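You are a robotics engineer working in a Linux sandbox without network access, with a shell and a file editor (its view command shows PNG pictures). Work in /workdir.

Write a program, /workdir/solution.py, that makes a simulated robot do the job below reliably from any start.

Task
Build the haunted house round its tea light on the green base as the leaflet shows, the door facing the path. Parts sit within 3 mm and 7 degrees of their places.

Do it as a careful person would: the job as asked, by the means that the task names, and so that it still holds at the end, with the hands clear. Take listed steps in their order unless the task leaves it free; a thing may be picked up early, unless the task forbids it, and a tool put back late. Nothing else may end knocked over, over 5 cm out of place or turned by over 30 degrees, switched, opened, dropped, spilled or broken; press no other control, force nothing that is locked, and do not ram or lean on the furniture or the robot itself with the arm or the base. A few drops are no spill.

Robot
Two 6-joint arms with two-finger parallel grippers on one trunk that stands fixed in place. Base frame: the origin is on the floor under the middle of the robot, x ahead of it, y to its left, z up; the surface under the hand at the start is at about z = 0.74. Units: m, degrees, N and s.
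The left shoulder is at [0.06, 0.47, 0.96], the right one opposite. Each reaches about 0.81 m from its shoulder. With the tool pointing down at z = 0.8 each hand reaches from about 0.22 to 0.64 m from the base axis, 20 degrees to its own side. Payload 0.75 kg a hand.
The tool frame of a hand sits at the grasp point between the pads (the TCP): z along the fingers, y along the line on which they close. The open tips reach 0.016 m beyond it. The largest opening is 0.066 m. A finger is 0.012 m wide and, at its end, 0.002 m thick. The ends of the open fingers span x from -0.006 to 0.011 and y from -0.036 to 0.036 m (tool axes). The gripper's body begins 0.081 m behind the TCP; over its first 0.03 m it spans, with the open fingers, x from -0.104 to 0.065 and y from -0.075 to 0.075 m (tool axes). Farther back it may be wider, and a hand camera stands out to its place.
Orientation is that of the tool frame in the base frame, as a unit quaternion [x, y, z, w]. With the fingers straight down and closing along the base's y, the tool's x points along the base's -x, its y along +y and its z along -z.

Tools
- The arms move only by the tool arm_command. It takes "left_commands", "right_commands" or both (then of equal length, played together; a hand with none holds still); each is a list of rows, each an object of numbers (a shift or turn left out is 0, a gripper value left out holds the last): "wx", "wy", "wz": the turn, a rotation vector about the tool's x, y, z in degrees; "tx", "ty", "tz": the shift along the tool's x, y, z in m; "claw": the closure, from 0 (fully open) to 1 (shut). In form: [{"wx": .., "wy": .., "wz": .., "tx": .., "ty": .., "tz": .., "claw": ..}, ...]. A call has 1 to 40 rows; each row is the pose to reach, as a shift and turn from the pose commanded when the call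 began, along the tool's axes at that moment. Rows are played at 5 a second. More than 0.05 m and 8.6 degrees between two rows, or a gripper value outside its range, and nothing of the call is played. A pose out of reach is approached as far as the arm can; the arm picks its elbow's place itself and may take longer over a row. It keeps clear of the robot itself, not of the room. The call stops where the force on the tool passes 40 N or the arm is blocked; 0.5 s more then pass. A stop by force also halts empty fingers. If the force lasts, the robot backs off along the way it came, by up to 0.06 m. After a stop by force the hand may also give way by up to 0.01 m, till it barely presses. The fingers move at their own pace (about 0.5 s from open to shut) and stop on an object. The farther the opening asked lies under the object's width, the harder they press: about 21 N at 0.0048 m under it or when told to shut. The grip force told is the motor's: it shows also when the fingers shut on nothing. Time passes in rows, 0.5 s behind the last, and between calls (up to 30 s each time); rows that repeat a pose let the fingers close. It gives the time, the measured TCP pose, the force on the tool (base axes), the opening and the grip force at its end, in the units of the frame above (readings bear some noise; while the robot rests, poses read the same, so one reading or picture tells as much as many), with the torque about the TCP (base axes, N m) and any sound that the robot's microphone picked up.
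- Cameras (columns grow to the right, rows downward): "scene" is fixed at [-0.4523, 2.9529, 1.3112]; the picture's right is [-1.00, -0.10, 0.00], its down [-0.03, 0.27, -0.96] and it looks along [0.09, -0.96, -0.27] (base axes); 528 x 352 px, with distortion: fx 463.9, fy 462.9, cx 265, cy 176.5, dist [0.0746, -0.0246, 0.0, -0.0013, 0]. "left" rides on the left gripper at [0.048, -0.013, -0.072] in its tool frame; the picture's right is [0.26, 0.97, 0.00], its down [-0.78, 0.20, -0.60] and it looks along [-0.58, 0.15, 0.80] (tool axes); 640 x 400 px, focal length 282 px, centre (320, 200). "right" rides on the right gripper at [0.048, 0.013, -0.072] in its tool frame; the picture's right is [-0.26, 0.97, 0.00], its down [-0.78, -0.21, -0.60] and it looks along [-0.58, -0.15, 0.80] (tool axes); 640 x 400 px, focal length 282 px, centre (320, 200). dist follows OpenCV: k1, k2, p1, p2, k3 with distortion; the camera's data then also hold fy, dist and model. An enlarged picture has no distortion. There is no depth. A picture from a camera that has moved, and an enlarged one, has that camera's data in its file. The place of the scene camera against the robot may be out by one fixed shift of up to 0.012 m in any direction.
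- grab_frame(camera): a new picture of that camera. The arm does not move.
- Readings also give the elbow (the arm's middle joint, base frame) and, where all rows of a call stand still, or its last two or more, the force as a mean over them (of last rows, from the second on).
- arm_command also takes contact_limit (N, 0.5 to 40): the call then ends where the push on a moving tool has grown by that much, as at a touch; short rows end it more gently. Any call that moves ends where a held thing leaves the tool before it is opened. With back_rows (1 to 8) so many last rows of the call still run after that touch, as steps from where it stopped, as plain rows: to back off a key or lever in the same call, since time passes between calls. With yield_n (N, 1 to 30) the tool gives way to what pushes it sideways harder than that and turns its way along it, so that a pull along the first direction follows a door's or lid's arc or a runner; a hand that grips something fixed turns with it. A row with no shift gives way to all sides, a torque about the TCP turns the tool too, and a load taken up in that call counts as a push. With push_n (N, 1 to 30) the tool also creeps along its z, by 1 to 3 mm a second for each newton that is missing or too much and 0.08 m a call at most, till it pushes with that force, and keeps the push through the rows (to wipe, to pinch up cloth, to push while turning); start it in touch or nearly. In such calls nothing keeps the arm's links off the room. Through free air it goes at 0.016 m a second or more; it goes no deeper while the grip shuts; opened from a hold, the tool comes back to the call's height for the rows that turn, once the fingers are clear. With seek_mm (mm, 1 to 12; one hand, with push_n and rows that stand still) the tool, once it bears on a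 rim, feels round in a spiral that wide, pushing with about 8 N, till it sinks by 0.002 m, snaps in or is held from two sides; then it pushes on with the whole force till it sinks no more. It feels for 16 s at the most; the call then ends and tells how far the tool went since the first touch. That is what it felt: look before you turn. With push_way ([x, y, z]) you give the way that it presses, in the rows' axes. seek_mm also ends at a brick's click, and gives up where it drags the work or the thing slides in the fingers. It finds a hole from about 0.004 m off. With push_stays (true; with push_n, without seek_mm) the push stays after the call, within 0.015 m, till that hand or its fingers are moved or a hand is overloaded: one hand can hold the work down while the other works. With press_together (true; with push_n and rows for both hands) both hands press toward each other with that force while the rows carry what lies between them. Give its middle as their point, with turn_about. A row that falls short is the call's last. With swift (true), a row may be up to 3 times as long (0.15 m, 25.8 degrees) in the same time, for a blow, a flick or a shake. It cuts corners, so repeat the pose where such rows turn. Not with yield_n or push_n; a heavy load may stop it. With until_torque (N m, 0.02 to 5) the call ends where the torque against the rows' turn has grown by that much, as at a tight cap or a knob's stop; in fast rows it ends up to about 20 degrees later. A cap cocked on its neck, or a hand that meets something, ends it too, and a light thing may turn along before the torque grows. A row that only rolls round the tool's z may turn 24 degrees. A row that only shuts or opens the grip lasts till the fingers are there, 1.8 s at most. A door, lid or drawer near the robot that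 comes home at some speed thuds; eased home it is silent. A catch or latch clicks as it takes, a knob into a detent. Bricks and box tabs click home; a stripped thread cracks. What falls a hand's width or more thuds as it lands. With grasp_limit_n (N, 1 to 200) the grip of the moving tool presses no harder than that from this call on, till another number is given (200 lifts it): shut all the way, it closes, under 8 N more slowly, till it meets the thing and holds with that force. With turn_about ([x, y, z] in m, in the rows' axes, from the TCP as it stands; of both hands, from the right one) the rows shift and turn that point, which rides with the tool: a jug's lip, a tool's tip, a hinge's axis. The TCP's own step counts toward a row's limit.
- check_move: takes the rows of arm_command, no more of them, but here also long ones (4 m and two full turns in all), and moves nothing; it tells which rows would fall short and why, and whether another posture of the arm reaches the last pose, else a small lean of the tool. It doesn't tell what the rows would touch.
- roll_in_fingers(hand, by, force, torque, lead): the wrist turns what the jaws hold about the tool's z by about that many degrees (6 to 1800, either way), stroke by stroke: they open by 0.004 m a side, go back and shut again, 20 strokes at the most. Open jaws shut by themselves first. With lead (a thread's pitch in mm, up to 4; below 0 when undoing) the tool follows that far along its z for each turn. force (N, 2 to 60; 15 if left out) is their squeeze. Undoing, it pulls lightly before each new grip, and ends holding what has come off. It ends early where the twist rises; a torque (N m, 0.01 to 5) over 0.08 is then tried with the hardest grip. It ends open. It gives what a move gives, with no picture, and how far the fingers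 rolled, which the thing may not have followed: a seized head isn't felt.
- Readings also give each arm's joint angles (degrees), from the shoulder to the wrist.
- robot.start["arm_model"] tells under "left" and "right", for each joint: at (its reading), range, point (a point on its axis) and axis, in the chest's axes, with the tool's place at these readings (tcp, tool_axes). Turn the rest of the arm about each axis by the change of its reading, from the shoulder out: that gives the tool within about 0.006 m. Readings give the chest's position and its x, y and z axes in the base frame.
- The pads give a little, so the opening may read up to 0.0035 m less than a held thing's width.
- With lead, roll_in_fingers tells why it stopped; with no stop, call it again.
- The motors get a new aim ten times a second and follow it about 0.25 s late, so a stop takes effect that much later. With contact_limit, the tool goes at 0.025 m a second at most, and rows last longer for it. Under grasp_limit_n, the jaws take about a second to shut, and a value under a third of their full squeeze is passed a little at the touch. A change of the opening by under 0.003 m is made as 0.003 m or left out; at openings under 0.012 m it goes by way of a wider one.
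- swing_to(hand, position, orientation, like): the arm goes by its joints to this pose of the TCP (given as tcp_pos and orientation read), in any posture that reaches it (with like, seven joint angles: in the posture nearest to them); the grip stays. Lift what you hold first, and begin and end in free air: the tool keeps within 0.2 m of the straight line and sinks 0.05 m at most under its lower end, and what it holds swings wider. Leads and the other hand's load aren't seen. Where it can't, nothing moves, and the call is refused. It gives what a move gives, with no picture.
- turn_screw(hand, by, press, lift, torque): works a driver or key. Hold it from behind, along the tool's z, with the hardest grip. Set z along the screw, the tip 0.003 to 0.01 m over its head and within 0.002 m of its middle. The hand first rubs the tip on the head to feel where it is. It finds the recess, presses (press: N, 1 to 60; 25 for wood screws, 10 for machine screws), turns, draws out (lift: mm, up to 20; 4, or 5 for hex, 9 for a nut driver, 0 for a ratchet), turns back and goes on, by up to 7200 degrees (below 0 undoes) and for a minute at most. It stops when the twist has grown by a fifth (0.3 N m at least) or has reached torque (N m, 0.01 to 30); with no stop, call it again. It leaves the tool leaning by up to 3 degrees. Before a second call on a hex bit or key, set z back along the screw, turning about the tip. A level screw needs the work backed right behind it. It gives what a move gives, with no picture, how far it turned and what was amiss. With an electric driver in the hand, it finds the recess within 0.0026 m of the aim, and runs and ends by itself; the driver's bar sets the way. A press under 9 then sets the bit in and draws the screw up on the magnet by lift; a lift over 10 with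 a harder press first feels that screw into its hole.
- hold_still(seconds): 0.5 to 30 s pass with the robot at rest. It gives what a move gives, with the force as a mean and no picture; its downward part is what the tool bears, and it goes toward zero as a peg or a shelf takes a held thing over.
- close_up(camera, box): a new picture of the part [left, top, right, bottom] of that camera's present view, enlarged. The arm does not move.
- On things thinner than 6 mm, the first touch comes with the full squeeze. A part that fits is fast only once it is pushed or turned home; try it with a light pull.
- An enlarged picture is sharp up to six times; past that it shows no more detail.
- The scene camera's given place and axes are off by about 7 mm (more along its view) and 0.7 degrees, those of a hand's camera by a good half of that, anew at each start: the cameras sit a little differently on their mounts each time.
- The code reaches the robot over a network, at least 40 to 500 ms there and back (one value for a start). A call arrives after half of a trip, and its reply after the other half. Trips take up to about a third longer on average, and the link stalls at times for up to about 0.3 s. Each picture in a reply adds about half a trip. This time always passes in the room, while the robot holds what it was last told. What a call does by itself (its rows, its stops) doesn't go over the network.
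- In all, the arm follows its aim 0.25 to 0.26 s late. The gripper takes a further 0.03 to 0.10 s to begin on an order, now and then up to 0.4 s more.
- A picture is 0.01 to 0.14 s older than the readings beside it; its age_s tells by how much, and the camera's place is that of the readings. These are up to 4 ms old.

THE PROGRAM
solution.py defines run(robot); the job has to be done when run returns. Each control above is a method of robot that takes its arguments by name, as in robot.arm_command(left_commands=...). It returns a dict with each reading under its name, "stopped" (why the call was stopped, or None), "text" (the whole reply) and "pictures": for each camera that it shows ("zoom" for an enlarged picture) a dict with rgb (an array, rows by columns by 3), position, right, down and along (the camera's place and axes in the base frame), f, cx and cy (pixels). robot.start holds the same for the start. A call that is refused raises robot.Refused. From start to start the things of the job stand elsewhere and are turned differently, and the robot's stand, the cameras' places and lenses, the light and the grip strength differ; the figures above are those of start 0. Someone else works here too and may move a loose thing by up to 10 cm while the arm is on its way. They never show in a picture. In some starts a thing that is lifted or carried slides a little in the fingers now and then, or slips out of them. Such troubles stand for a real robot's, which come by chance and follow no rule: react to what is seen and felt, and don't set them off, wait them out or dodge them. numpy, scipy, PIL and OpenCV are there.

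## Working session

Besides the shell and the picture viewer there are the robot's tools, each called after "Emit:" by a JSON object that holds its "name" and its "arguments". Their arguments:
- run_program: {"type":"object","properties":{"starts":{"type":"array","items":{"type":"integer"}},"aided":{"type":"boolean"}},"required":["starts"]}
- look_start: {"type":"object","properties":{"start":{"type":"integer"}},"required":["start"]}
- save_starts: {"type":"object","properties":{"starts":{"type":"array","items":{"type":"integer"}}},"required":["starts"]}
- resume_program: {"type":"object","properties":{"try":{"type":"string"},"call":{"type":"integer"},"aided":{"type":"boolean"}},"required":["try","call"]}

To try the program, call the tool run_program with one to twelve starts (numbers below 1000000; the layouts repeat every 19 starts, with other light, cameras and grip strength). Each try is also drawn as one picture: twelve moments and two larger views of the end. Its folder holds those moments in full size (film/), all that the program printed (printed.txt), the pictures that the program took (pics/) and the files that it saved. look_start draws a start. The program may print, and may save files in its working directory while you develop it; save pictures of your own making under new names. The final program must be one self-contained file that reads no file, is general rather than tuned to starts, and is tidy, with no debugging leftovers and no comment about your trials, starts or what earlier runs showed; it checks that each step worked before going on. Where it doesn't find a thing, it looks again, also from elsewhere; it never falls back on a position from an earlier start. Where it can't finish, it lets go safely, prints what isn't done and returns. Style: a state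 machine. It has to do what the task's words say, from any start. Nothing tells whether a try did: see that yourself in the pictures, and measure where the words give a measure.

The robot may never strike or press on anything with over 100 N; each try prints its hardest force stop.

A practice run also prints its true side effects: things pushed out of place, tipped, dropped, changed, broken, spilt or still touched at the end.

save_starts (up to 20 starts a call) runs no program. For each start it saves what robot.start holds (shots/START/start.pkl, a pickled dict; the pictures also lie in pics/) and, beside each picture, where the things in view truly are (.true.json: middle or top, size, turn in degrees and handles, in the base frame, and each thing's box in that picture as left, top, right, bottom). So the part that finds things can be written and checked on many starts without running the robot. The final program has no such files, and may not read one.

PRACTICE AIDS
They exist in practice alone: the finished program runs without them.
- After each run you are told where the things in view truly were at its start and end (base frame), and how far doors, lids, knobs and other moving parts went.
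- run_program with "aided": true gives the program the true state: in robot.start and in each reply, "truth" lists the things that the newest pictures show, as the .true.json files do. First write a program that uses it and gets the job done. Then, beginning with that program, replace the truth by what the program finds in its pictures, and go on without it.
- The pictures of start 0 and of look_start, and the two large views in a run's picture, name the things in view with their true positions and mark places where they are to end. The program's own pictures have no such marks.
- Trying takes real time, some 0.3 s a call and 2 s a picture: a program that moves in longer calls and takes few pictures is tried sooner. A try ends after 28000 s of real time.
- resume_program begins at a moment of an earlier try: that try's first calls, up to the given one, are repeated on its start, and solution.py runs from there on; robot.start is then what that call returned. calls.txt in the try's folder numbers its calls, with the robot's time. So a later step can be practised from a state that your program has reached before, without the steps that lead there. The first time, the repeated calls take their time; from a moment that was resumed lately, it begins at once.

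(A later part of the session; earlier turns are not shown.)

View /workdir/pics/a.png

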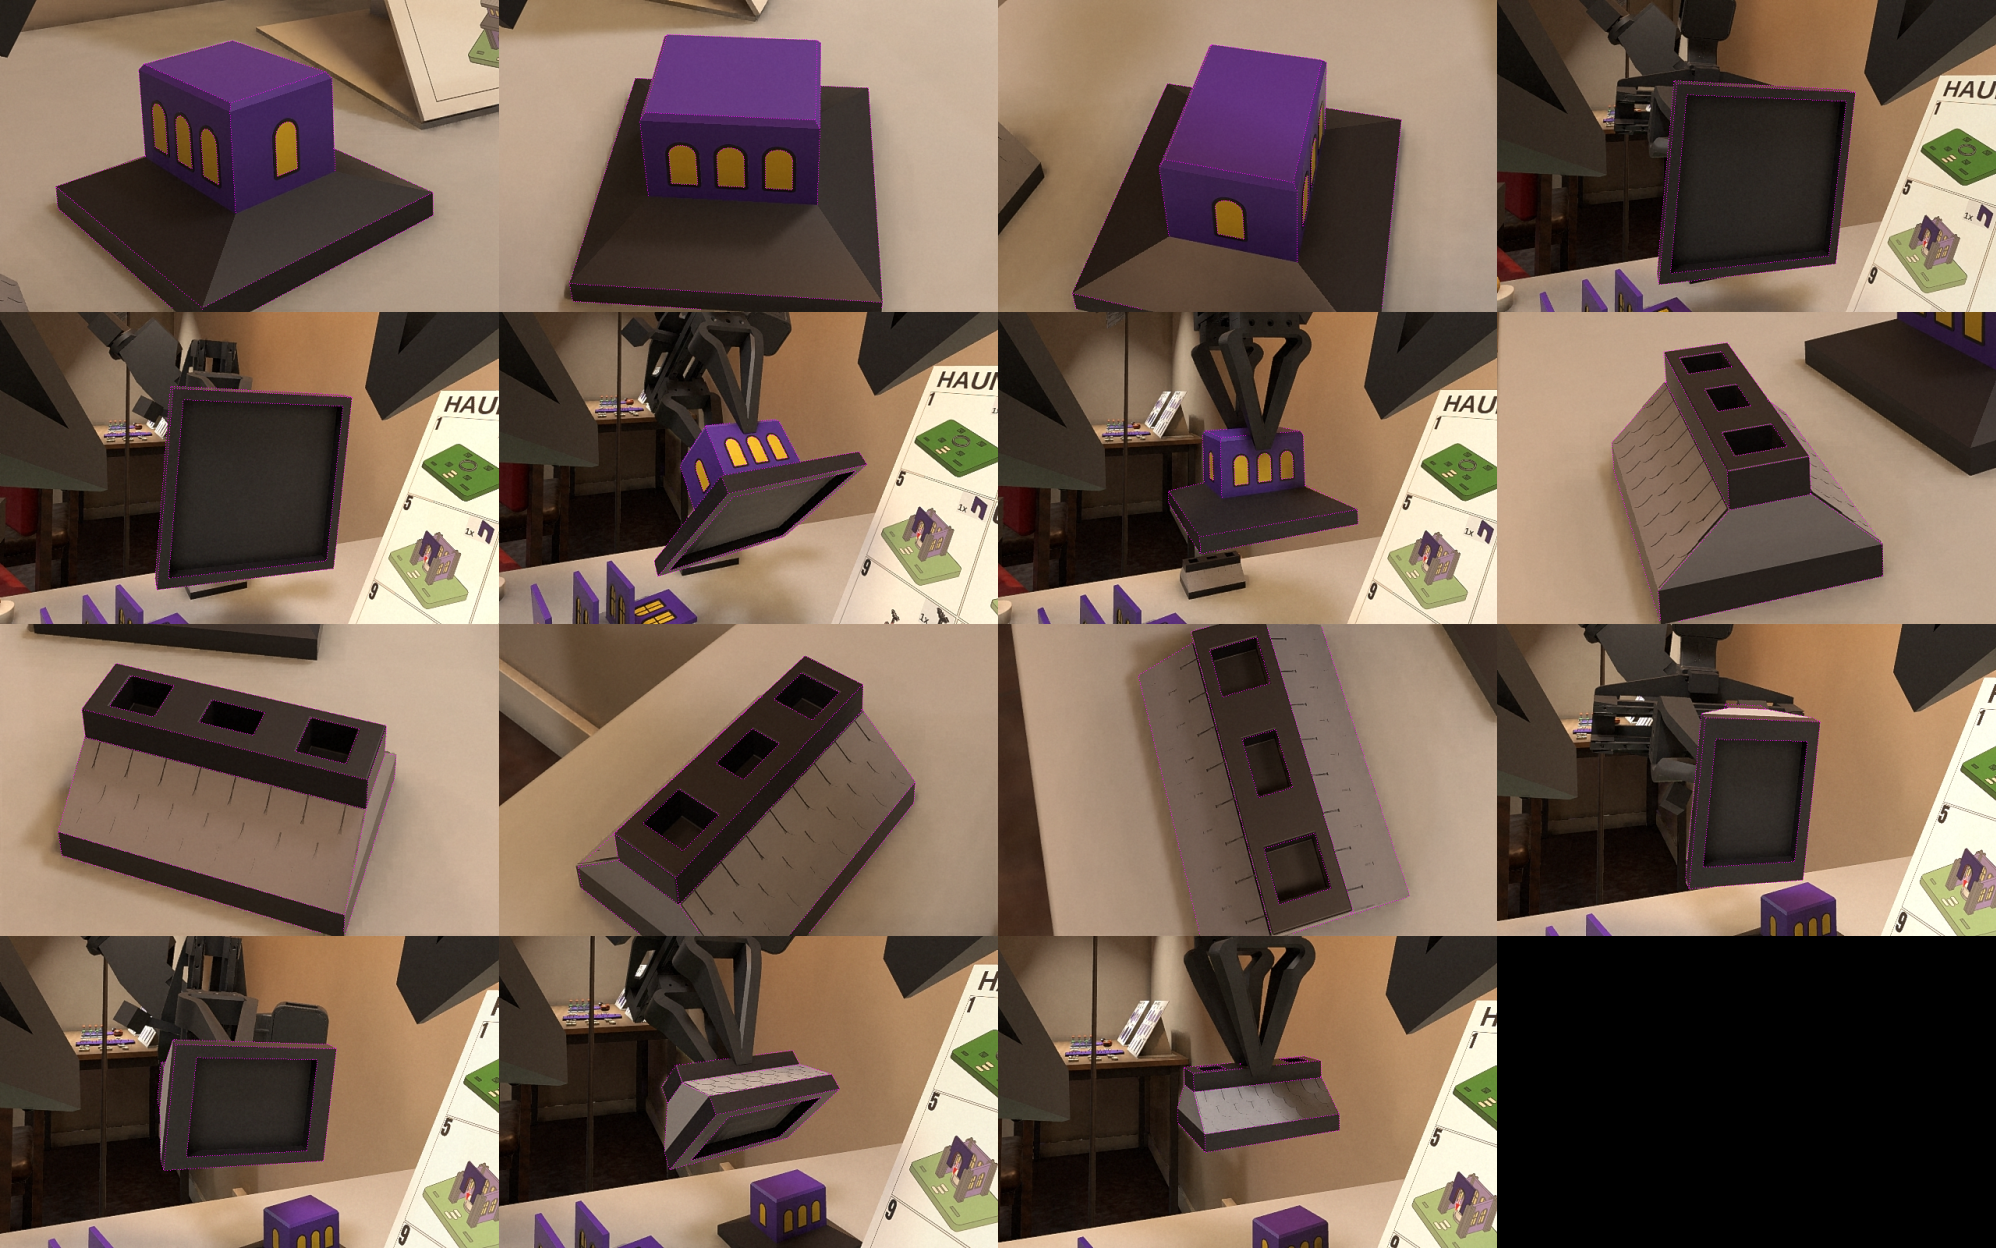

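```bash
cd /workdir; ls -la dev | head -100; wc -l dev/*.py
```

```text
total 272
drwxr-xr-x 2 agent agent  4096 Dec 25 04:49 .
drwxr-xr-x 7 agent agent  4096 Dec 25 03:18 ..
-rw-r--r-- 1 agent agent   485 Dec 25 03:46 X9.pkl
-rw-r--r-- 1 agent agent   541 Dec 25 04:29 a11.py
-rw-r--r-- 1 agent agent  2432 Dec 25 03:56 arm0.py
-rw-r--r-- 1 agent agent  2290 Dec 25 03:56 cal.py
-rw-r--r-- 1 agent agent 99389 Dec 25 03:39 cal9.pkl
-rw-r--r-- 1 agent agent  1171 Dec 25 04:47 data9.py
-rw-r--r-- 1 agent agent   743 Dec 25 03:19 e1.py
-rw-r--r-- 1 agent agent   955 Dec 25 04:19 e10.py
-rw-r--r-- 1 agent agent  1104 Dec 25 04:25 e11.py
-rw-r--r-- 1 agent agent  1030 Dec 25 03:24 e2.py
-rw-r--r-- 1 agent agent   964 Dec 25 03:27 e3.py
-rw-r--r-- 1 agent agent   541 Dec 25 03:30 e4.py
-rw-r--r-- 1 agent agent  1020 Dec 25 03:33 e5.py
-rw-r--r-- 1 agent agent  1982 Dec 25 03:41 e6.py
-rw-r--r-- 1 agent agent  1038 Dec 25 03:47 e7.py
-rw-r--r-- 1 agent agent  3211 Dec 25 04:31 e8.py
-rw-r--r-- 1 agent agent   973 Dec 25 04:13 e9.py
-rw-r--r-- 1 agent agent   340 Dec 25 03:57 err9.pkl
-rw-r--r-- 1 agent agent  1862 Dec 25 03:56 geo.py
-rw-r--r-- 1 agent agent  1876 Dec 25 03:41 kin.py
-rw-r--r-- 1 agent agent   268 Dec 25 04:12 ld.py
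-rw-r--r-- 1 agent agent  1662 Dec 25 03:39 m_base.py
-rw-r--r-- 1 agent agent  2173 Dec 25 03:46 m_fing.py
-rw-r--r-- 1 agent agent  2178 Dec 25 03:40 m_kin.py
-rw-r--r-- 1 agent agent  7511 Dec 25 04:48 m_parts.py
-rwxr-xr-x 1 agent agent    70 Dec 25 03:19 mk.sh
-rwxr-xr-x 1 agent agent   148 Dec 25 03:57 mk2.sh
-rw-r--r-- 1 agent agent   592 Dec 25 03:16 mont.py
-rw-r--r-- 1 agent agent  1229 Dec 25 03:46 off.py
-rw-r--r-- 1 agent agent  1656 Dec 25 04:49 par_roof.pkl
-rw-r--r-- 1 agent agent  1590 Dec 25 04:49 par_storey.pkl
-rw-r--r-- 1 agent agent   982 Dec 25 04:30 plot.py
-rw-r--r-- 1 agent agent  4838 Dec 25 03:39 shape.py
-rw-r--r-- 1 agent agent   969 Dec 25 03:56 t_cal.py
-rw-r--r-- 1 agent agent  3538 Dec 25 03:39 util.py
-rw-r--r-- 1 agent agent  6215 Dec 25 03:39 vis.py
-rw-r--r-- 1 agent agent  5366 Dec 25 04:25 xarm.py
-rw-r--r-- 1 agent agent  2696 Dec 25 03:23 xlib.py
   12 dev/a11.py
   55 dev/arm0.py
   48 dev/cal.py
   19 dev/data9.py
   15 dev/e1.py
   15 dev/e10.py
   20 dev/e11.py
   21 dev/e2.py
   21 dev/e3.py
   14 dev/e4.py
   26 dev/e5.py
   35 dev/e6.py
   22 dev/e7.py
   49 dev/e8.py
   19 dev/e9.py
   85 dev/geo.py
   36 dev/kin.py
    7 dev/ld.py
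   27 dev/m_base.py
   47 dev/m_fing.py
   33 dev/m_kin.py
  118 dev/m_parts.py
   14 dev/mont.py
   22 dev/off.py
   15 dev/plot.py
  112 dev/shape.py
   16 dev/t_cal.py
   68 dev/util.py
  121 dev/vis.py
   88 dev/xarm.py
   52 dev/xlib.py
 1252 total
```

```bash
cd /workdir/dev; cat geo.py shape.py vis.py
```

```text
import cv2
import numpy as np
from scipy.optimize import least_squares
from scipy.spatial import ConvexHull, Delaunay
from scipy.spatial.transform import Rotation

MM = 0.001
DEG = np.pi / 180


# ---------------------------------------------------------------- frames

def rx(a):
    c, s = np.cos(a), np.sin(a)
    return np.array([[1, 0, 0], [0, c, -s], [0, s, c]])


def ry(a):
    c, s = np.cos(a), np.sin(a)
    return np.array([[c, 0, s], [0, 1, 0], [-s, 0, c]])


def rz(a):
    c, s = np.cos(a), np.sin(a)
    return np.array([[c, -s, 0], [s, c, 0], [0, 0, 1]])


def frame(R, p=(0, 0, 0)):
    T = np.eye(4)
    T[:3, :3], T[:3, 3] = R, p
    return T


def shift(x=0.0, y=0.0, z=0.0):
    return frame(np.eye(3), (x, y, z))


def inv(T):
    return frame(T[:3, :3].T, -T[:3, :3].T @ T[:3, 3])


def apply(T, points):
    return np.asarray(points) @ T[:3, :3].T + T[:3, 3]


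def rotvec(R):
    return cv2.Rodrigues(np.ascontiguousarray(R, float))[0].ravel()


def twist(v):
    """The frame that is shifted by v[:3] and turned by the rotation vector v[3:]."""
    return frame(cv2.Rodrigues(np.array(v[3:], float))[0], v[:3])


def untwist(T):
    return np.r_[T[:3, 3], rotvec(T[:3, :3])]


def unit(v):
    v = np.asarray(v, float)
    return v / np.maximum(np.linalg.norm(v, axis=-1, keepdims=True), 1e-12)


def yaw_of(T):
    return np.arctan2(T[1, 0], T[0, 0])


def lean_of(T):
    return np.arccos(np.clip(T[2, 2], -1, 1))


def wrap(a, period=2 * np.pi):
    return (a + period / 2) % period - period / 2


def between(A, B, s):
    """The frame at the fraction s of the straight way from A to B."""
    return A @ twist(s * untwist(inv(A) @ B))


def adjoint(T):
    """Turns a twist in T's own frame into one in the frame that T is given in."""
    R = T[:3, :3]
    return np.block([[R, np.cross(T[:3, 3], R.T).T], [np.zeros((3, 3)), R]])

from geo import *
#---
# ---------------------------------------------------------------- shapes

def rect(w, d, x=0.0, y=0.0, r=0.0):
    """Counter-clockwise outline of a rectangle, with corners rounded by r."""
    out = []
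    for k, (sx, sy) in enumerate([(1, 1), (-1, 1), (-1, -1), (1, -1)]):
        for a in (k + np.linspace(0, 1, 5 if r else 1)) * np.pi / 2:
            out.append([x + sx * (w / 2 - r) + r * np.cos(a), y + sy * (d / 2 - r) + r * np.sin(a)])
    return np.array(out)


def circle(r, x=0.0, y=0.0, n=32):
    a = np.arange(n) * 2 * np.pi / n
    return np.c_[x + r * np.cos(a), y + r * np.sin(a)]


def arch(w, bottom, top, x=0.0):
    a = np.linspace(0, np.pi, 11)
    bow = np.c_[x + w / 2 * np.cos(a), top - w / 2 + w / 2 * np.sin(a)]
    return np.vstack([[x + w / 2, bottom], bow, [x - w / 2, bottom]])


def level(outline, z):
    return np.c_[outline, np.full(len(outline), float(z))]


def upright(outline, y):
    return np.c_[outline[:, 0], np.full(len(outline), float(y)), outline[:, 1]]


def area_normal(ring):
    return unit(np.cross(ring, np.roll(ring, -1, 0)).sum(0))


class Shape:
    """A part as edges to find in pictures and convex lumps that hide and collide. Built in mm."""

    def __init__(self):
        self.edges = np.zeros((0, 4, 3))        # two ends and the normals of the two faces
        self.marked = np.zeros(0, bool)         # shows even where it is no outline
        self.planes, self.starts = np.zeros((0, 4)), []
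        self.lumps = []

    def add_edges(self, a, b, n1, n2, marked=None):
        rows = np.stack(np.broadcast_arrays(a * MM, b * MM, n1, n2), 1)
        if marked is None:
            marked = (rows[:, 2] * rows[:, 3]).sum(1) < np.cos(35 * DEG)
        self.edges = np.concatenate([self.edges, rows])
        self.marked = np.r_[self.marked, np.broadcast_to(marked, len(rows))]

    def lump(self, *rings):
        points = np.vstack(rings) * MM
        hull = ConvexHull(points)
        planes = np.unique(hull.equations.round(6), axis=0)
        box = np.r_[np.c_[np.eye(3), -points.max(0)], np.c_[-np.eye(3), points.min(0)]]
        self.starts.append(len(self.planes))
        self.planes = np.vstack([self.planes, planes, box])
        self.lumps.append(hull)
        return self

    def loft(self, *rings, ends=(True, True), convex=True):
        """The body through these outlines, which follow each other along their normal."""
        rings = np.array(rings)
        axis = unit(rings[-1].mean(0) - rings[0].mean(0))
        if area_normal(rings[0]) @ axis < 0:
            rings = rings[:, ::-1]
        ahead = np.roll(rings, -1, 1)
        sides = unit(np.cross(ahead[:-1] - rings[1:], ahead[1:] - rings[:-1]))
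        faces = [-area_normal(rings[0])] + list(sides) + [area_normal(rings[-1])]
        for k in range(len(rings)):
            if (k > 0 or ends[0]) and (k < len(rings) - 1 or ends[1]):
                self.add_edges(rings[k], ahead[k], faces[k], faces[k + 1])
        for k, side in enumerate(sides):
            self.add_edges(rings[k], rings[k + 1], side, np.roll(side, 1, 0))
        return self.lump(*rings) if convex else self

    def cutout(self, outline, thickness):
        """A flat figure that stands in the x-z plane."""
        front, back = upright(outline, -thickness / 2), upright(outline, thickness / 2)
        self.loft(front, back, convex=False)
        for corners in Delaunay(outline).simplices:
            middle = tuple(outline[corners].mean(0))
            if cv2.pointPolygonTest(outline.astype(np.float32), middle, True) > 0.05:
                self.lump(front[corners], back[corners])
        return self

    def mark(self, ring, normal, closed=True):
        """An outline on a face: paint, or the rim of a socket."""
        a, b = (ring, np.roll(ring, -1, 0)) if closed else (ring[:-1], ring[1:])
        normal = unit(normal)
        self.add_edges(a, b, normal, normal, True)
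        return self

    def clearance(self, points):
        """About how far these points lie outside the body; negative within."""
        gap = points @ self.planes[:, :3].T + self.planes[:, 3]
        return np.maximum.reduceat(gap, self.starts, 1).min(1)

    def hides(self, eye, points, margin):
        """Which points lie behind the body, grown by margin, as seen from eye."""
        out = self.planes[:, :3] @ eye + self.planes[:, 3] - margin
        rate = (points - eye) @ self.planes[:, :3].T
        t = -out / np.where(np.abs(rate) < 1e-12, 1e-12, rate)
        enter = np.maximum.reduceat(np.where(rate <= -1e-12, t, 0.0), self.starts, 1)
        leave = np.minimum.reduceat(np.where(rate > -1e-12, t, 1.0), self.starts, 1)
        return (np.maximum(enter, 0) < np.minimum(leave, 1)).any(1)

    def corners(self):
        return np.vstack([hull.points[hull.vertices] for hull in self.lumps])

from shape import *
#---
# ---------------------------------------------------------------- finding shapes in pictures

class Picture:
    """One picture. Poses that go with it are given in the camera's frame."""

    def __init__(self, data):
        self.rgb = np.asarray(data['rgb'])[..., :3]
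        self.f = float(data['f'])
        self.centre = np.array([data['cx'], data['cy']], float) - 0.5
        self.size = np.array(self.rgb.shape[1::-1])
        self.smooth = cv2.GaussianBlur(self.rgb.astype(np.float32), (0, 0), 0.8)
        self.blockers = []                      # (shape, pose, margin) of what may be in the way

    def project(self, points):
        return points[..., :2] / np.maximum(points[..., 2:], 1e-3) * self.f + self.centre

    def rays(self, uv):
        xy = (np.asarray(uv, float) - self.centre) / self.f
        return np.concatenate([xy, np.ones(xy.shape[:-1] + (1,))], -1)

    def holds(self, uv, border=3):
        return ((uv >= border) & (uv <= self.size - 1 - border)).all(-1)

    def free(self, points):
        """Which points are in the picture and not behind a blocker."""
        seen = (points[:, 2] > 0.02) & self.holds(self.project(points))
        for shape, pose, margin in self.blockers:
            back = inv(pose)
            seen[seen] = ~shape.hides(back[:3, 3], apply(back, points[seen]), margin)
        return seen

    def edge_points(self, shape, pose, spacing=6.0):
        """Points on the shape's visible edges (own frame), their normals in the picture,
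        and whether they lie on its outline, in which case the normal points outward."""
        eye = inv(pose)[:3, 3]
        a, b, n1, n2 = shape.edges.transpose(1, 0, 2)
        sight = unit(eye - (a + b) / 2)
        f1, f2 = (n1 * sight).sum(1), (n2 * sight).sum(1)
        outline = (f1 > 0) != (f2 > 0)
        shown = outline | (shape.marked & (np.minimum(f1, f2) > 0.1))
        ua, ub = self.project(apply(pose, a)), self.project(apply(pose, b))
        length = np.minimum(np.linalg.norm(ub - ua, axis=1), 1500)
        due = np.where(shown & (length > 1.5), length / spacing, 0)
        count = np.diff(np.r_[0, np.cumsum(due)].round()).astype(int)
        k = np.repeat(np.arange(len(a)), count)
        s = (np.arange(len(k)) - np.repeat(np.cumsum(count) - count, count) + 0.5) / count[k]
        points = a[k] + s[:, None] * (b - a)[k]
        seen = self.free(apply(pose, points))
        seen[seen] = ~shape.hides(eye, points[seen], -0.3 * MM)
        k, points = k[seen], points[seen]
        normals = unit(ub - ua)[k][:, ::-1] * [1, -1]
        outward = self.project(apply(pose, points + 1e-4 * (n1 + n2)[k]))
        flip = ((outward - self.project(apply(pose, points))) * normals).sum(1) < 0
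        normals[flip] *= -1
        return points, normals, outline[k]

    def steps(self, uv, normals, reach):
        """The strongest steps of colour across each point: offsets (px) and strengths."""
        t = np.arange(-reach - 2, reach + 3, dtype=np.float32)
        line = uv[:, None] + t[:, None] * normals[:, None]
        colour = 0
        for side in (-2, 0, 2):
            at = (line + side * (normals[:, None, ::-1] * [1, -1])).astype(np.float32)
            colour = colour + cv2.remap(self.smooth, at, None, cv2.INTER_LINEAR,
                                        borderMode=cv2.BORDER_REPLICATE) / 3
        g = np.linalg.norm(colour[:, 2:] - colour[:, :-2], axis=2) / 2
        left, mid, right = g[:, :-2], g[:, 1:-1], g[:, 2:]
        peak = np.where((mid > left) & (mid >= right) & (mid > 1.5), mid, 0)
        offset = t[2:-2] + 0.5 * (left - right) / np.minimum(left - 2 * mid + right, -1e-6)
        best = np.argsort(-peak, 1)[:, :4]
        return np.take_along_axis(offset, best, 1), np.take_along_axis(peak, best, 1)


class Fit:
    """A pose that was fitted to edges: how certain it is and what share of the edges was met."""

    def __init__(self, pose, cov, share, count):
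        self.pose, self.cov, self.share, self.count = pose, cov, share, count


def edge_terms(picture, shape, pose, reach):
    points, normals, _ = picture.edge_points(shape, pose)
    if not len(points):
        return None
    uv = picture.project(apply(pose, points))
    offsets, strengths = picture.steps(uv, normals, reach)
    return picture, points, normals, (uv * normals).sum(1)[:, None] + offsets, strengths


def edge_errors(term, pose, scale):
    """Distance of each point to the step that suits it best, its weight and its derivatives."""
    picture, points, normals, places, strengths = term
    P = apply(pose, points)
    errors = (picture.project(P) * normals).sum(1)[:, None] - places
    weights = strengths / (strengths + 5) * np.clip(1 - (errors / scale) ** 2, 0, 1) ** 2
    weights *= (strengths / np.maximum(strengths[:, :1], 1e-6)) ** 0.5
    best = weights.argmax(1)[:, None]
    grad = np.c_[normals, -(P[:, :2] * normals).sum(1) / P[:, 2]] * (picture.f / P[:, 2:])
    grad = grad @ pose[:3, :3]
    return (np.take_along_axis(errors, best, 1)[:, 0], np.take_along_axis(weights, best, 1)[:, 0],
            np.c_[grad, np.cross(points, grad)])


def fit_edges(pictures, shape, pose, spread, reaches=(12, 6, 4), expected=None):
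    """Moves the pose till the shape's edges lie on those of the pictures, all from one place.
    spread: how far it may lie from the expected pose, as six deviations or their covariance."""
    expected = pose if expected is None else expected
    prior = np.linalg.inv(np.diag(np.square(spread)) if np.ndim(spread) == 1 else spread)
    for reach in reaches:
        terms = [t for t in (edge_terms(p, shape, pose, reach) for p in pictures) if t]
        if not terms:
            return Fit(pose, np.linalg.inv(prior), 0.0, 0)
        for scale in np.array([1.3, 1.0, 0.75, 0.55, 0.5]) * reach:
            e, w, J = (np.concatenate(x) for x in zip(*[edge_errors(t, pose, scale) for t in terms]))
            trust = w * 4 / scale ** 2
            info = J.T @ (J * trust[:, None]) + prior
            pose = pose @ twist(-np.linalg.solve(info, J.T @ (e * trust) + prior @ untwist(inv(expected) @ pose)))
    return Fit(pose, np.linalg.inv(info), float(np.mean((w > 0.08) & (np.abs(e) < 1.3))), len(e))
```

```bash
cd /workdir/dev; cat arm0.py cal.py xarm.py
```

```text
from vis import *
#---
# ---------------------------------------------------------------- the arms' geometry

UPPER, UPPER_BEND, FORE, HAND = 0.3059, 11.22 * DEG, 0.3, 0.2
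SHOULDER = {'left': np.array([0.06, 0.47, 0.96]), 'right': np.array([0.06, -0.47, 0.96])}
MOUNT = {'left': twist(np.r_[0.0483, -0.0129, -0.07245, np.array([-31.16, -23.97, 72.44]) * DEG]),
         'right': twist(np.r_[0.0483, 0.0129, -0.07245, np.array([-25.67, -33.42, 100.85]) * DEG])}
DOWN = np.diag([-1.0, 1.0, -1.0])


def links(side, q):
    """The tool's frame, and a point on each joint's axis and its direction."""
    turned = rz(q[0])
    fore = turned @ ry(q[1] + q[2])
    rolled = fore @ rz(q[3])
    R = rolled @ ry(q[4]) @ rz(q[5])
    shoulder = SHOULDER[side]
    elbow = shoulder + turned @ ry(q[1] + UPPER_BEND)[:, 2] * UPPER
    wrist = elbow + fore[:, 2] * FORE
    return (frame(R, wrist + HAND * R[:, 2]), np.array([shoulder, shoulder, elbow, wrist, wrist, wrist]),
            np.array([turned[:, 2], turned[:, 1], turned[:, 1], fore[:, 2], rolled[:, 1], R[:, 2]]))


def forward(side, q):
    """The tool's frame for the six joint angles, each counted right-handed."""
    return links(side, q)[0]


def motion(at, points, axes):
    """The twists, in the frame `at`, of unit turns about these axes: one column each."""
    R = at[:3, :3]
    return np.c_[np.cross(axes, at[:3, 3] - points) @ R, axes @ R].T


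def inverse(side, T):
    """The joint angles for a tool frame, elbow up and wrist unflipped; None if out of reach."""
    w = T[:3, 3] - HAND * T[:3, 2] - SHOULDER[side]
    c = (w @ w - UPPER ** 2 - FORE ** 2) / (2 * UPPER * FORE)
    if abs(c) > 1:
        return None
    bend = np.arccos(c)
    lift = np.arctan2(np.hypot(w[0], w[1]), w[2]) - np.arctan2(FORE * np.sin(bend), UPPER + FORE * c)
    q = [np.arctan2(w[1], w[0]), lift - UPPER_BEND, bend + UPPER_BEND]
    M = (rz(q[0]) @ ry(q[1] + q[2])).T @ T[:3, :3]
    return np.array(q + [np.arctan2(M[1, 2], M[0, 2]), np.arccos(np.clip(M[2, 2], -1, 1)),
                         np.arctan2(M[2, 1], -M[2, 0])])


def sharpen(side, q, T):
    """Joint angles near q that give the tool frame T, which is read more finely than they are."""
    tool, points, axes = links(side, q)
    scale = np.r_[1, 1, 1, [0.1] * 3]
    J = motion(tool, points, axes) * scale[:, None]
    return q + np.linalg.solve(J.T @ J + 1e-5 * np.eye(6), J.T @ (untwist(inv(tool) @ T) * scale))
from arm0 import *
#---
# ---------------------------------------------------------------- calibration

class Calibration:
    """Each arm's joint offsets and the error of its camera's mount, found from views of the base."""

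    SPREAD = np.r_[np.array([0.5, 0.5, 0.5, 1.2, 1.2, 3.5]) * DEG, [3 * MM] * 3, [0.4 * DEG] * 3]
    JITTER = np.diag(np.square([0.15 * MM] * 3 + [0.04 * DEG] * 3))
    FIRST = {'left': 0, 'right': 12}

    def __init__(self):
        self.errors = np.zeros(24)
        self.places = []                        # of the base, one for each time it lay still
        self.views = []                         # (side, joints, fit, index of the place)

    def offsets(self, side):
        return self.errors[self.FIRST[side]:][:6]

    def mount(self, side):
        return twist(self.errors[self.FIRST[side]:][6:12]) @ MOUNT[side]

    def terms(self, side, q, fit, place):
        """How far a view disagrees, the derivatives of that and its weights."""
        tool, points, axes = links(side, q + self.offsets(side))
        seen = tool @ self.mount(side) @ fit.pose
        J = np.c_[motion(seen, points, axes), adjoint(inv(seen) @ tool), -np.eye(6)[:, [0, 1, 5]]]
        lever = adjoint(inv(fit.pose))
        return untwist(inv(place) @ seen), J, np.linalg.inv(fit.cov + lever @ self.JITTER @ lever.T)

    def solve(self):
        """Fits all views together and returns the misfit of each."""
        for _ in range(5):
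            prior = np.r_[np.tile(self.SPREAD, 2) ** -2.0, np.ones(3 * len(self.places))]
            H = np.diag(prior)
            g = prior * np.r_[self.errors, np.zeros(3 * len(self.places))]
            misfits = []
            for side, q, fit, k in self.views:
                e, J, W = self.terms(side, q, fit, self.places[k])
                misfits.append(e @ W @ e)
                used = np.r_[self.FIRST[side] + np.arange(12), 24 + 3 * k + np.arange(3)]
                H[np.ix_(used, used)] += J.T @ W @ J
                g[used] += J.T @ W @ e
            step = -np.linalg.solve(H, g)
            self.errors = self.errors + step[:24]
            self.places = [T @ frame(rz(a), (x, y, 0)) for T, (x, y, a) in zip(self.places, step[24:].reshape(-1, 3))]
        self.cov = np.linalg.inv(H)
        return np.array(misfits)
import pickle
LOG=[]
def dump(): pickle.dump(LOG,open('log.pkl','wb'))
def pose(p,az=0,tilt=0,roll=0):
    return frame(rz(np.radians(az))@ry(-np.radians(tilt))@DOWN@rz(np.radians(roll)),p)
SLACK=np.array([[-0.16,0.35,-0.05,-0.12,-0.2,-0.15],[0.16,2.2,0.6,0.12,0.26,0.15]])*DEG
SAG=np.array([0,0.4,0.2,0,0.2,0])*DEG
def grid(n):
    return np.stack(np.meshgrid(*[np.linspace(-1,1,n)]*3),-1).reshape(-1,3)
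class Arm:
    def __init__(s,robot,side,cal):
        s.robot,s.side,s.cal=robot,side,cal
        s.note(robot.start); s.slack=SLACK.copy()
        s.skew=robot.start['pictures'][side]['position']-(forward(side,s.q)@MOUNT[side])[:3,3]
    def note(s,r):
        h=s.side; a=np.radians(r[h+'_joint angles']); k=-1 if h=='left' else 1
        T=frame(Rotation.from_quat(r[h+'_orientation']).as_matrix(),r[h+'_tcp_pos'])
        s.q=sharpen(h,np.array([k*a[0],a[1],a[3],k*a[4],a[5],k*a[6]]),T); s.width=r[h+'_width']; s.force=np.array(r[h+'_contact_force']); s.r=r
        if r.get('stopped'): print('STOP',r['stopped'])
    def tool(s): return forward(s.side,s.q+s.cal.offsets(s.side))
    def joints(s,T): return inverse(s.side,T)-s.cal.offsets(s.side)-SAG
    def swing(s,T):
        s.aim=A=forward(s.side,s.joints(T))
        s.note(s.robot.swing_to(hand=s.side,position=list(A[:3,3]),orientation=list(Rotation.from_matrix(A[:3,:3]).as_quat())))
    def play(s,path,claw=None,tag='play',**kw):
        for i in range(0,len(path),40):
            rows=[]
            for T in path[i:i+40]:
                v=untwist(inv(s.aim)@T).round(7); row=dict(zip(('tx','ty','tz','wx','wy','wz'),map(float,np.r_[v[:3],v[3:]/DEG])))
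                if claw is not None: row['claw']=claw
                rows.append(row)
            s.note(s.robot.arm_command(**{s.side+'_commands':rows},**kw)); s.aim=T
            if 'measured' in (s.r.get('stopped') or ''): s.aim=forward(s.side,s.q)
        LOG.append(dict(tag=tag,h=s.side,qaim=inverse(s.side,s.aim),q=s.q.copy(),tool=s.tool(),force=s.force,width=s.width,t=s.r['time_s']))
    def go(s,T,claw=None,hold=0):
        q=s.joints(T); n=1
        while True:
            F=[forward(s.side,x) for x in np.linspace(inverse(s.side,s.aim),q,n+1)]
            d=np.array([untwist(inv(a)@b) for a,b in zip(F,F[1:])])
            if np.linalg.norm(d[:,:3],axis=1).max()<0.045 and np.linalg.norm(d[:,3:],axis=1).max()<8*DEG: break
            n+=1
        s.play(F[1:]+F[-1:]*hold,claw,'go'); s.slack=SLACK.copy()
    def shift_for(s,tip,goal):
        plain=goal-apply(s.tool(),tip)
        aimed=inverse(s.side,shift(*plain)@s.aim)
        tool,points,axes=links(s.side,aimed)
        per_shift=np.linalg.solve(motion(frame(np.eye(3),tool[:3,3]),points,axes),np.eye(6)[:,:3])
        near=np.clip(s.q,*(aimed+s.slack))
        tool,points,axes=links(s.side,near+s.cal.offsets(s.side))
        at=apply(tool,tip); per_turn=np.cross(axes,at-points)
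        best=np.zeros(3); turn=rz(aimed[0])
        for span in (1,0.25,0.06):
            more=best+(grid(13)*[12*MM,6*MM,27*MM]*span)@turn.T
            q=(aimed+more@per_shift.T)
            miss=at+(np.clip(s.q,q+s.slack[0],q+s.slack[1])-near)@per_turn-goal
            best=more[((miss**2)@[1,1,0.15]+0.0015*(more**2)@[1,1,0.5]).argmin()]
        return plain+best
    def slide(s,tip,goal,pace=0.004,tag='slide',claw=None):
        d=s.shift_for(tip,goal); before=s.q
        n=int(np.ceil(max(np.linalg.norm(goal-apply(s.tool(),tip))/pace,np.linalg.norm(d)/0.04,1)))
        s.play([shift(*(d*(i+1)/n))@s.aim for i in range(n)],claw,tag)
        lag=s.q-inverse(s.side,s.aim); moved=np.outer([1,-1],s.q-before)>0.07*DEG
        s.slack=np.where(moved,s.slack+0.6*(lag-s.slack),s.slack)
        s.slack=np.array([np.minimum(s.slack[0],lag),np.maximum(s.slack[1],lag)])
        e=apply(s.tool(),tip)-goal; LOG[-1].update(err=e,d=d,slack=s.slack.copy()); return e
    def home_in(s,tip,goal,tol=0.45*MM):
        """comes down to goal"""
        for k,h in enumerate([12,6,3,1,0,0,0,0,0,0]):
            e=s.slide(tip,goal+[0,0,h*MM],0.005,'stage')
            if h<=1 and np.hypot(*e[:2])<tol and -1.2*MM<e[2]+h*MM<2*MM: break
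        return k,e
    def grip(s,w): s.play([s.aim],1-w/0.066,'grip')
    def picture(s,P=None,k=1,tag='pic'):
        if P is None: r=s.robot.grab_frame(camera=s.side); p=r['pictures'][s.side]
        else:
            c=apply(inv(s.tool()@s.cal.mount(s.side)),P); u,v=320+281.8*c[0]/c[2],200+281.8*c[1]/c[2]
            w,hh=320/k,200/k; u=np.clip(u,w,640-w);v=np.clip(v,hh,400-hh)
            r=s.robot.close_up(camera=s.side,box=[int(round(x)) for x in (u-w,v-hh,u+w,v+hh)]); p=r['pictures']['zoom']
        u,_,vt=np.linalg.svd(np.c_[p['right'],p['down'],p['along']])
        q=sharpen(s.side,s.q,frame(u@vt,p['position']-s.skew)@inv(MOUNT[s.side])); T=forward(s.side,q+s.cal.offsets(s.side))
        LOG.append(dict(tag=tag,h=s.side,pic=True,q=q,tool=T,cam=T@s.cal.mount(s.side),width=s.width,tools={h:a.tool() for h,a in ARMS.items()},widths={h:a.width for h,a in ARMS.items()}))
ARMS={}
def campose(h,P,dist,az,elev,roll=0,v=120):
    a,e=np.radians(az),np.radians(elev)
    d=np.array([np.cos(a)*np.cos(e),np.sin(a)*np.cos(e),-np.sin(e)])
    right=np.array([-np.sin(a),np.cos(a),0]); down=np.cross(d,right)
    Rc=np.c_[right,down,d]@rz(np.radians(roll))@rx(np.arctan((v-200)/281.8))
    return frame(Rc,np.array(P)-dist*d)@inv(MOUNT[h])
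```

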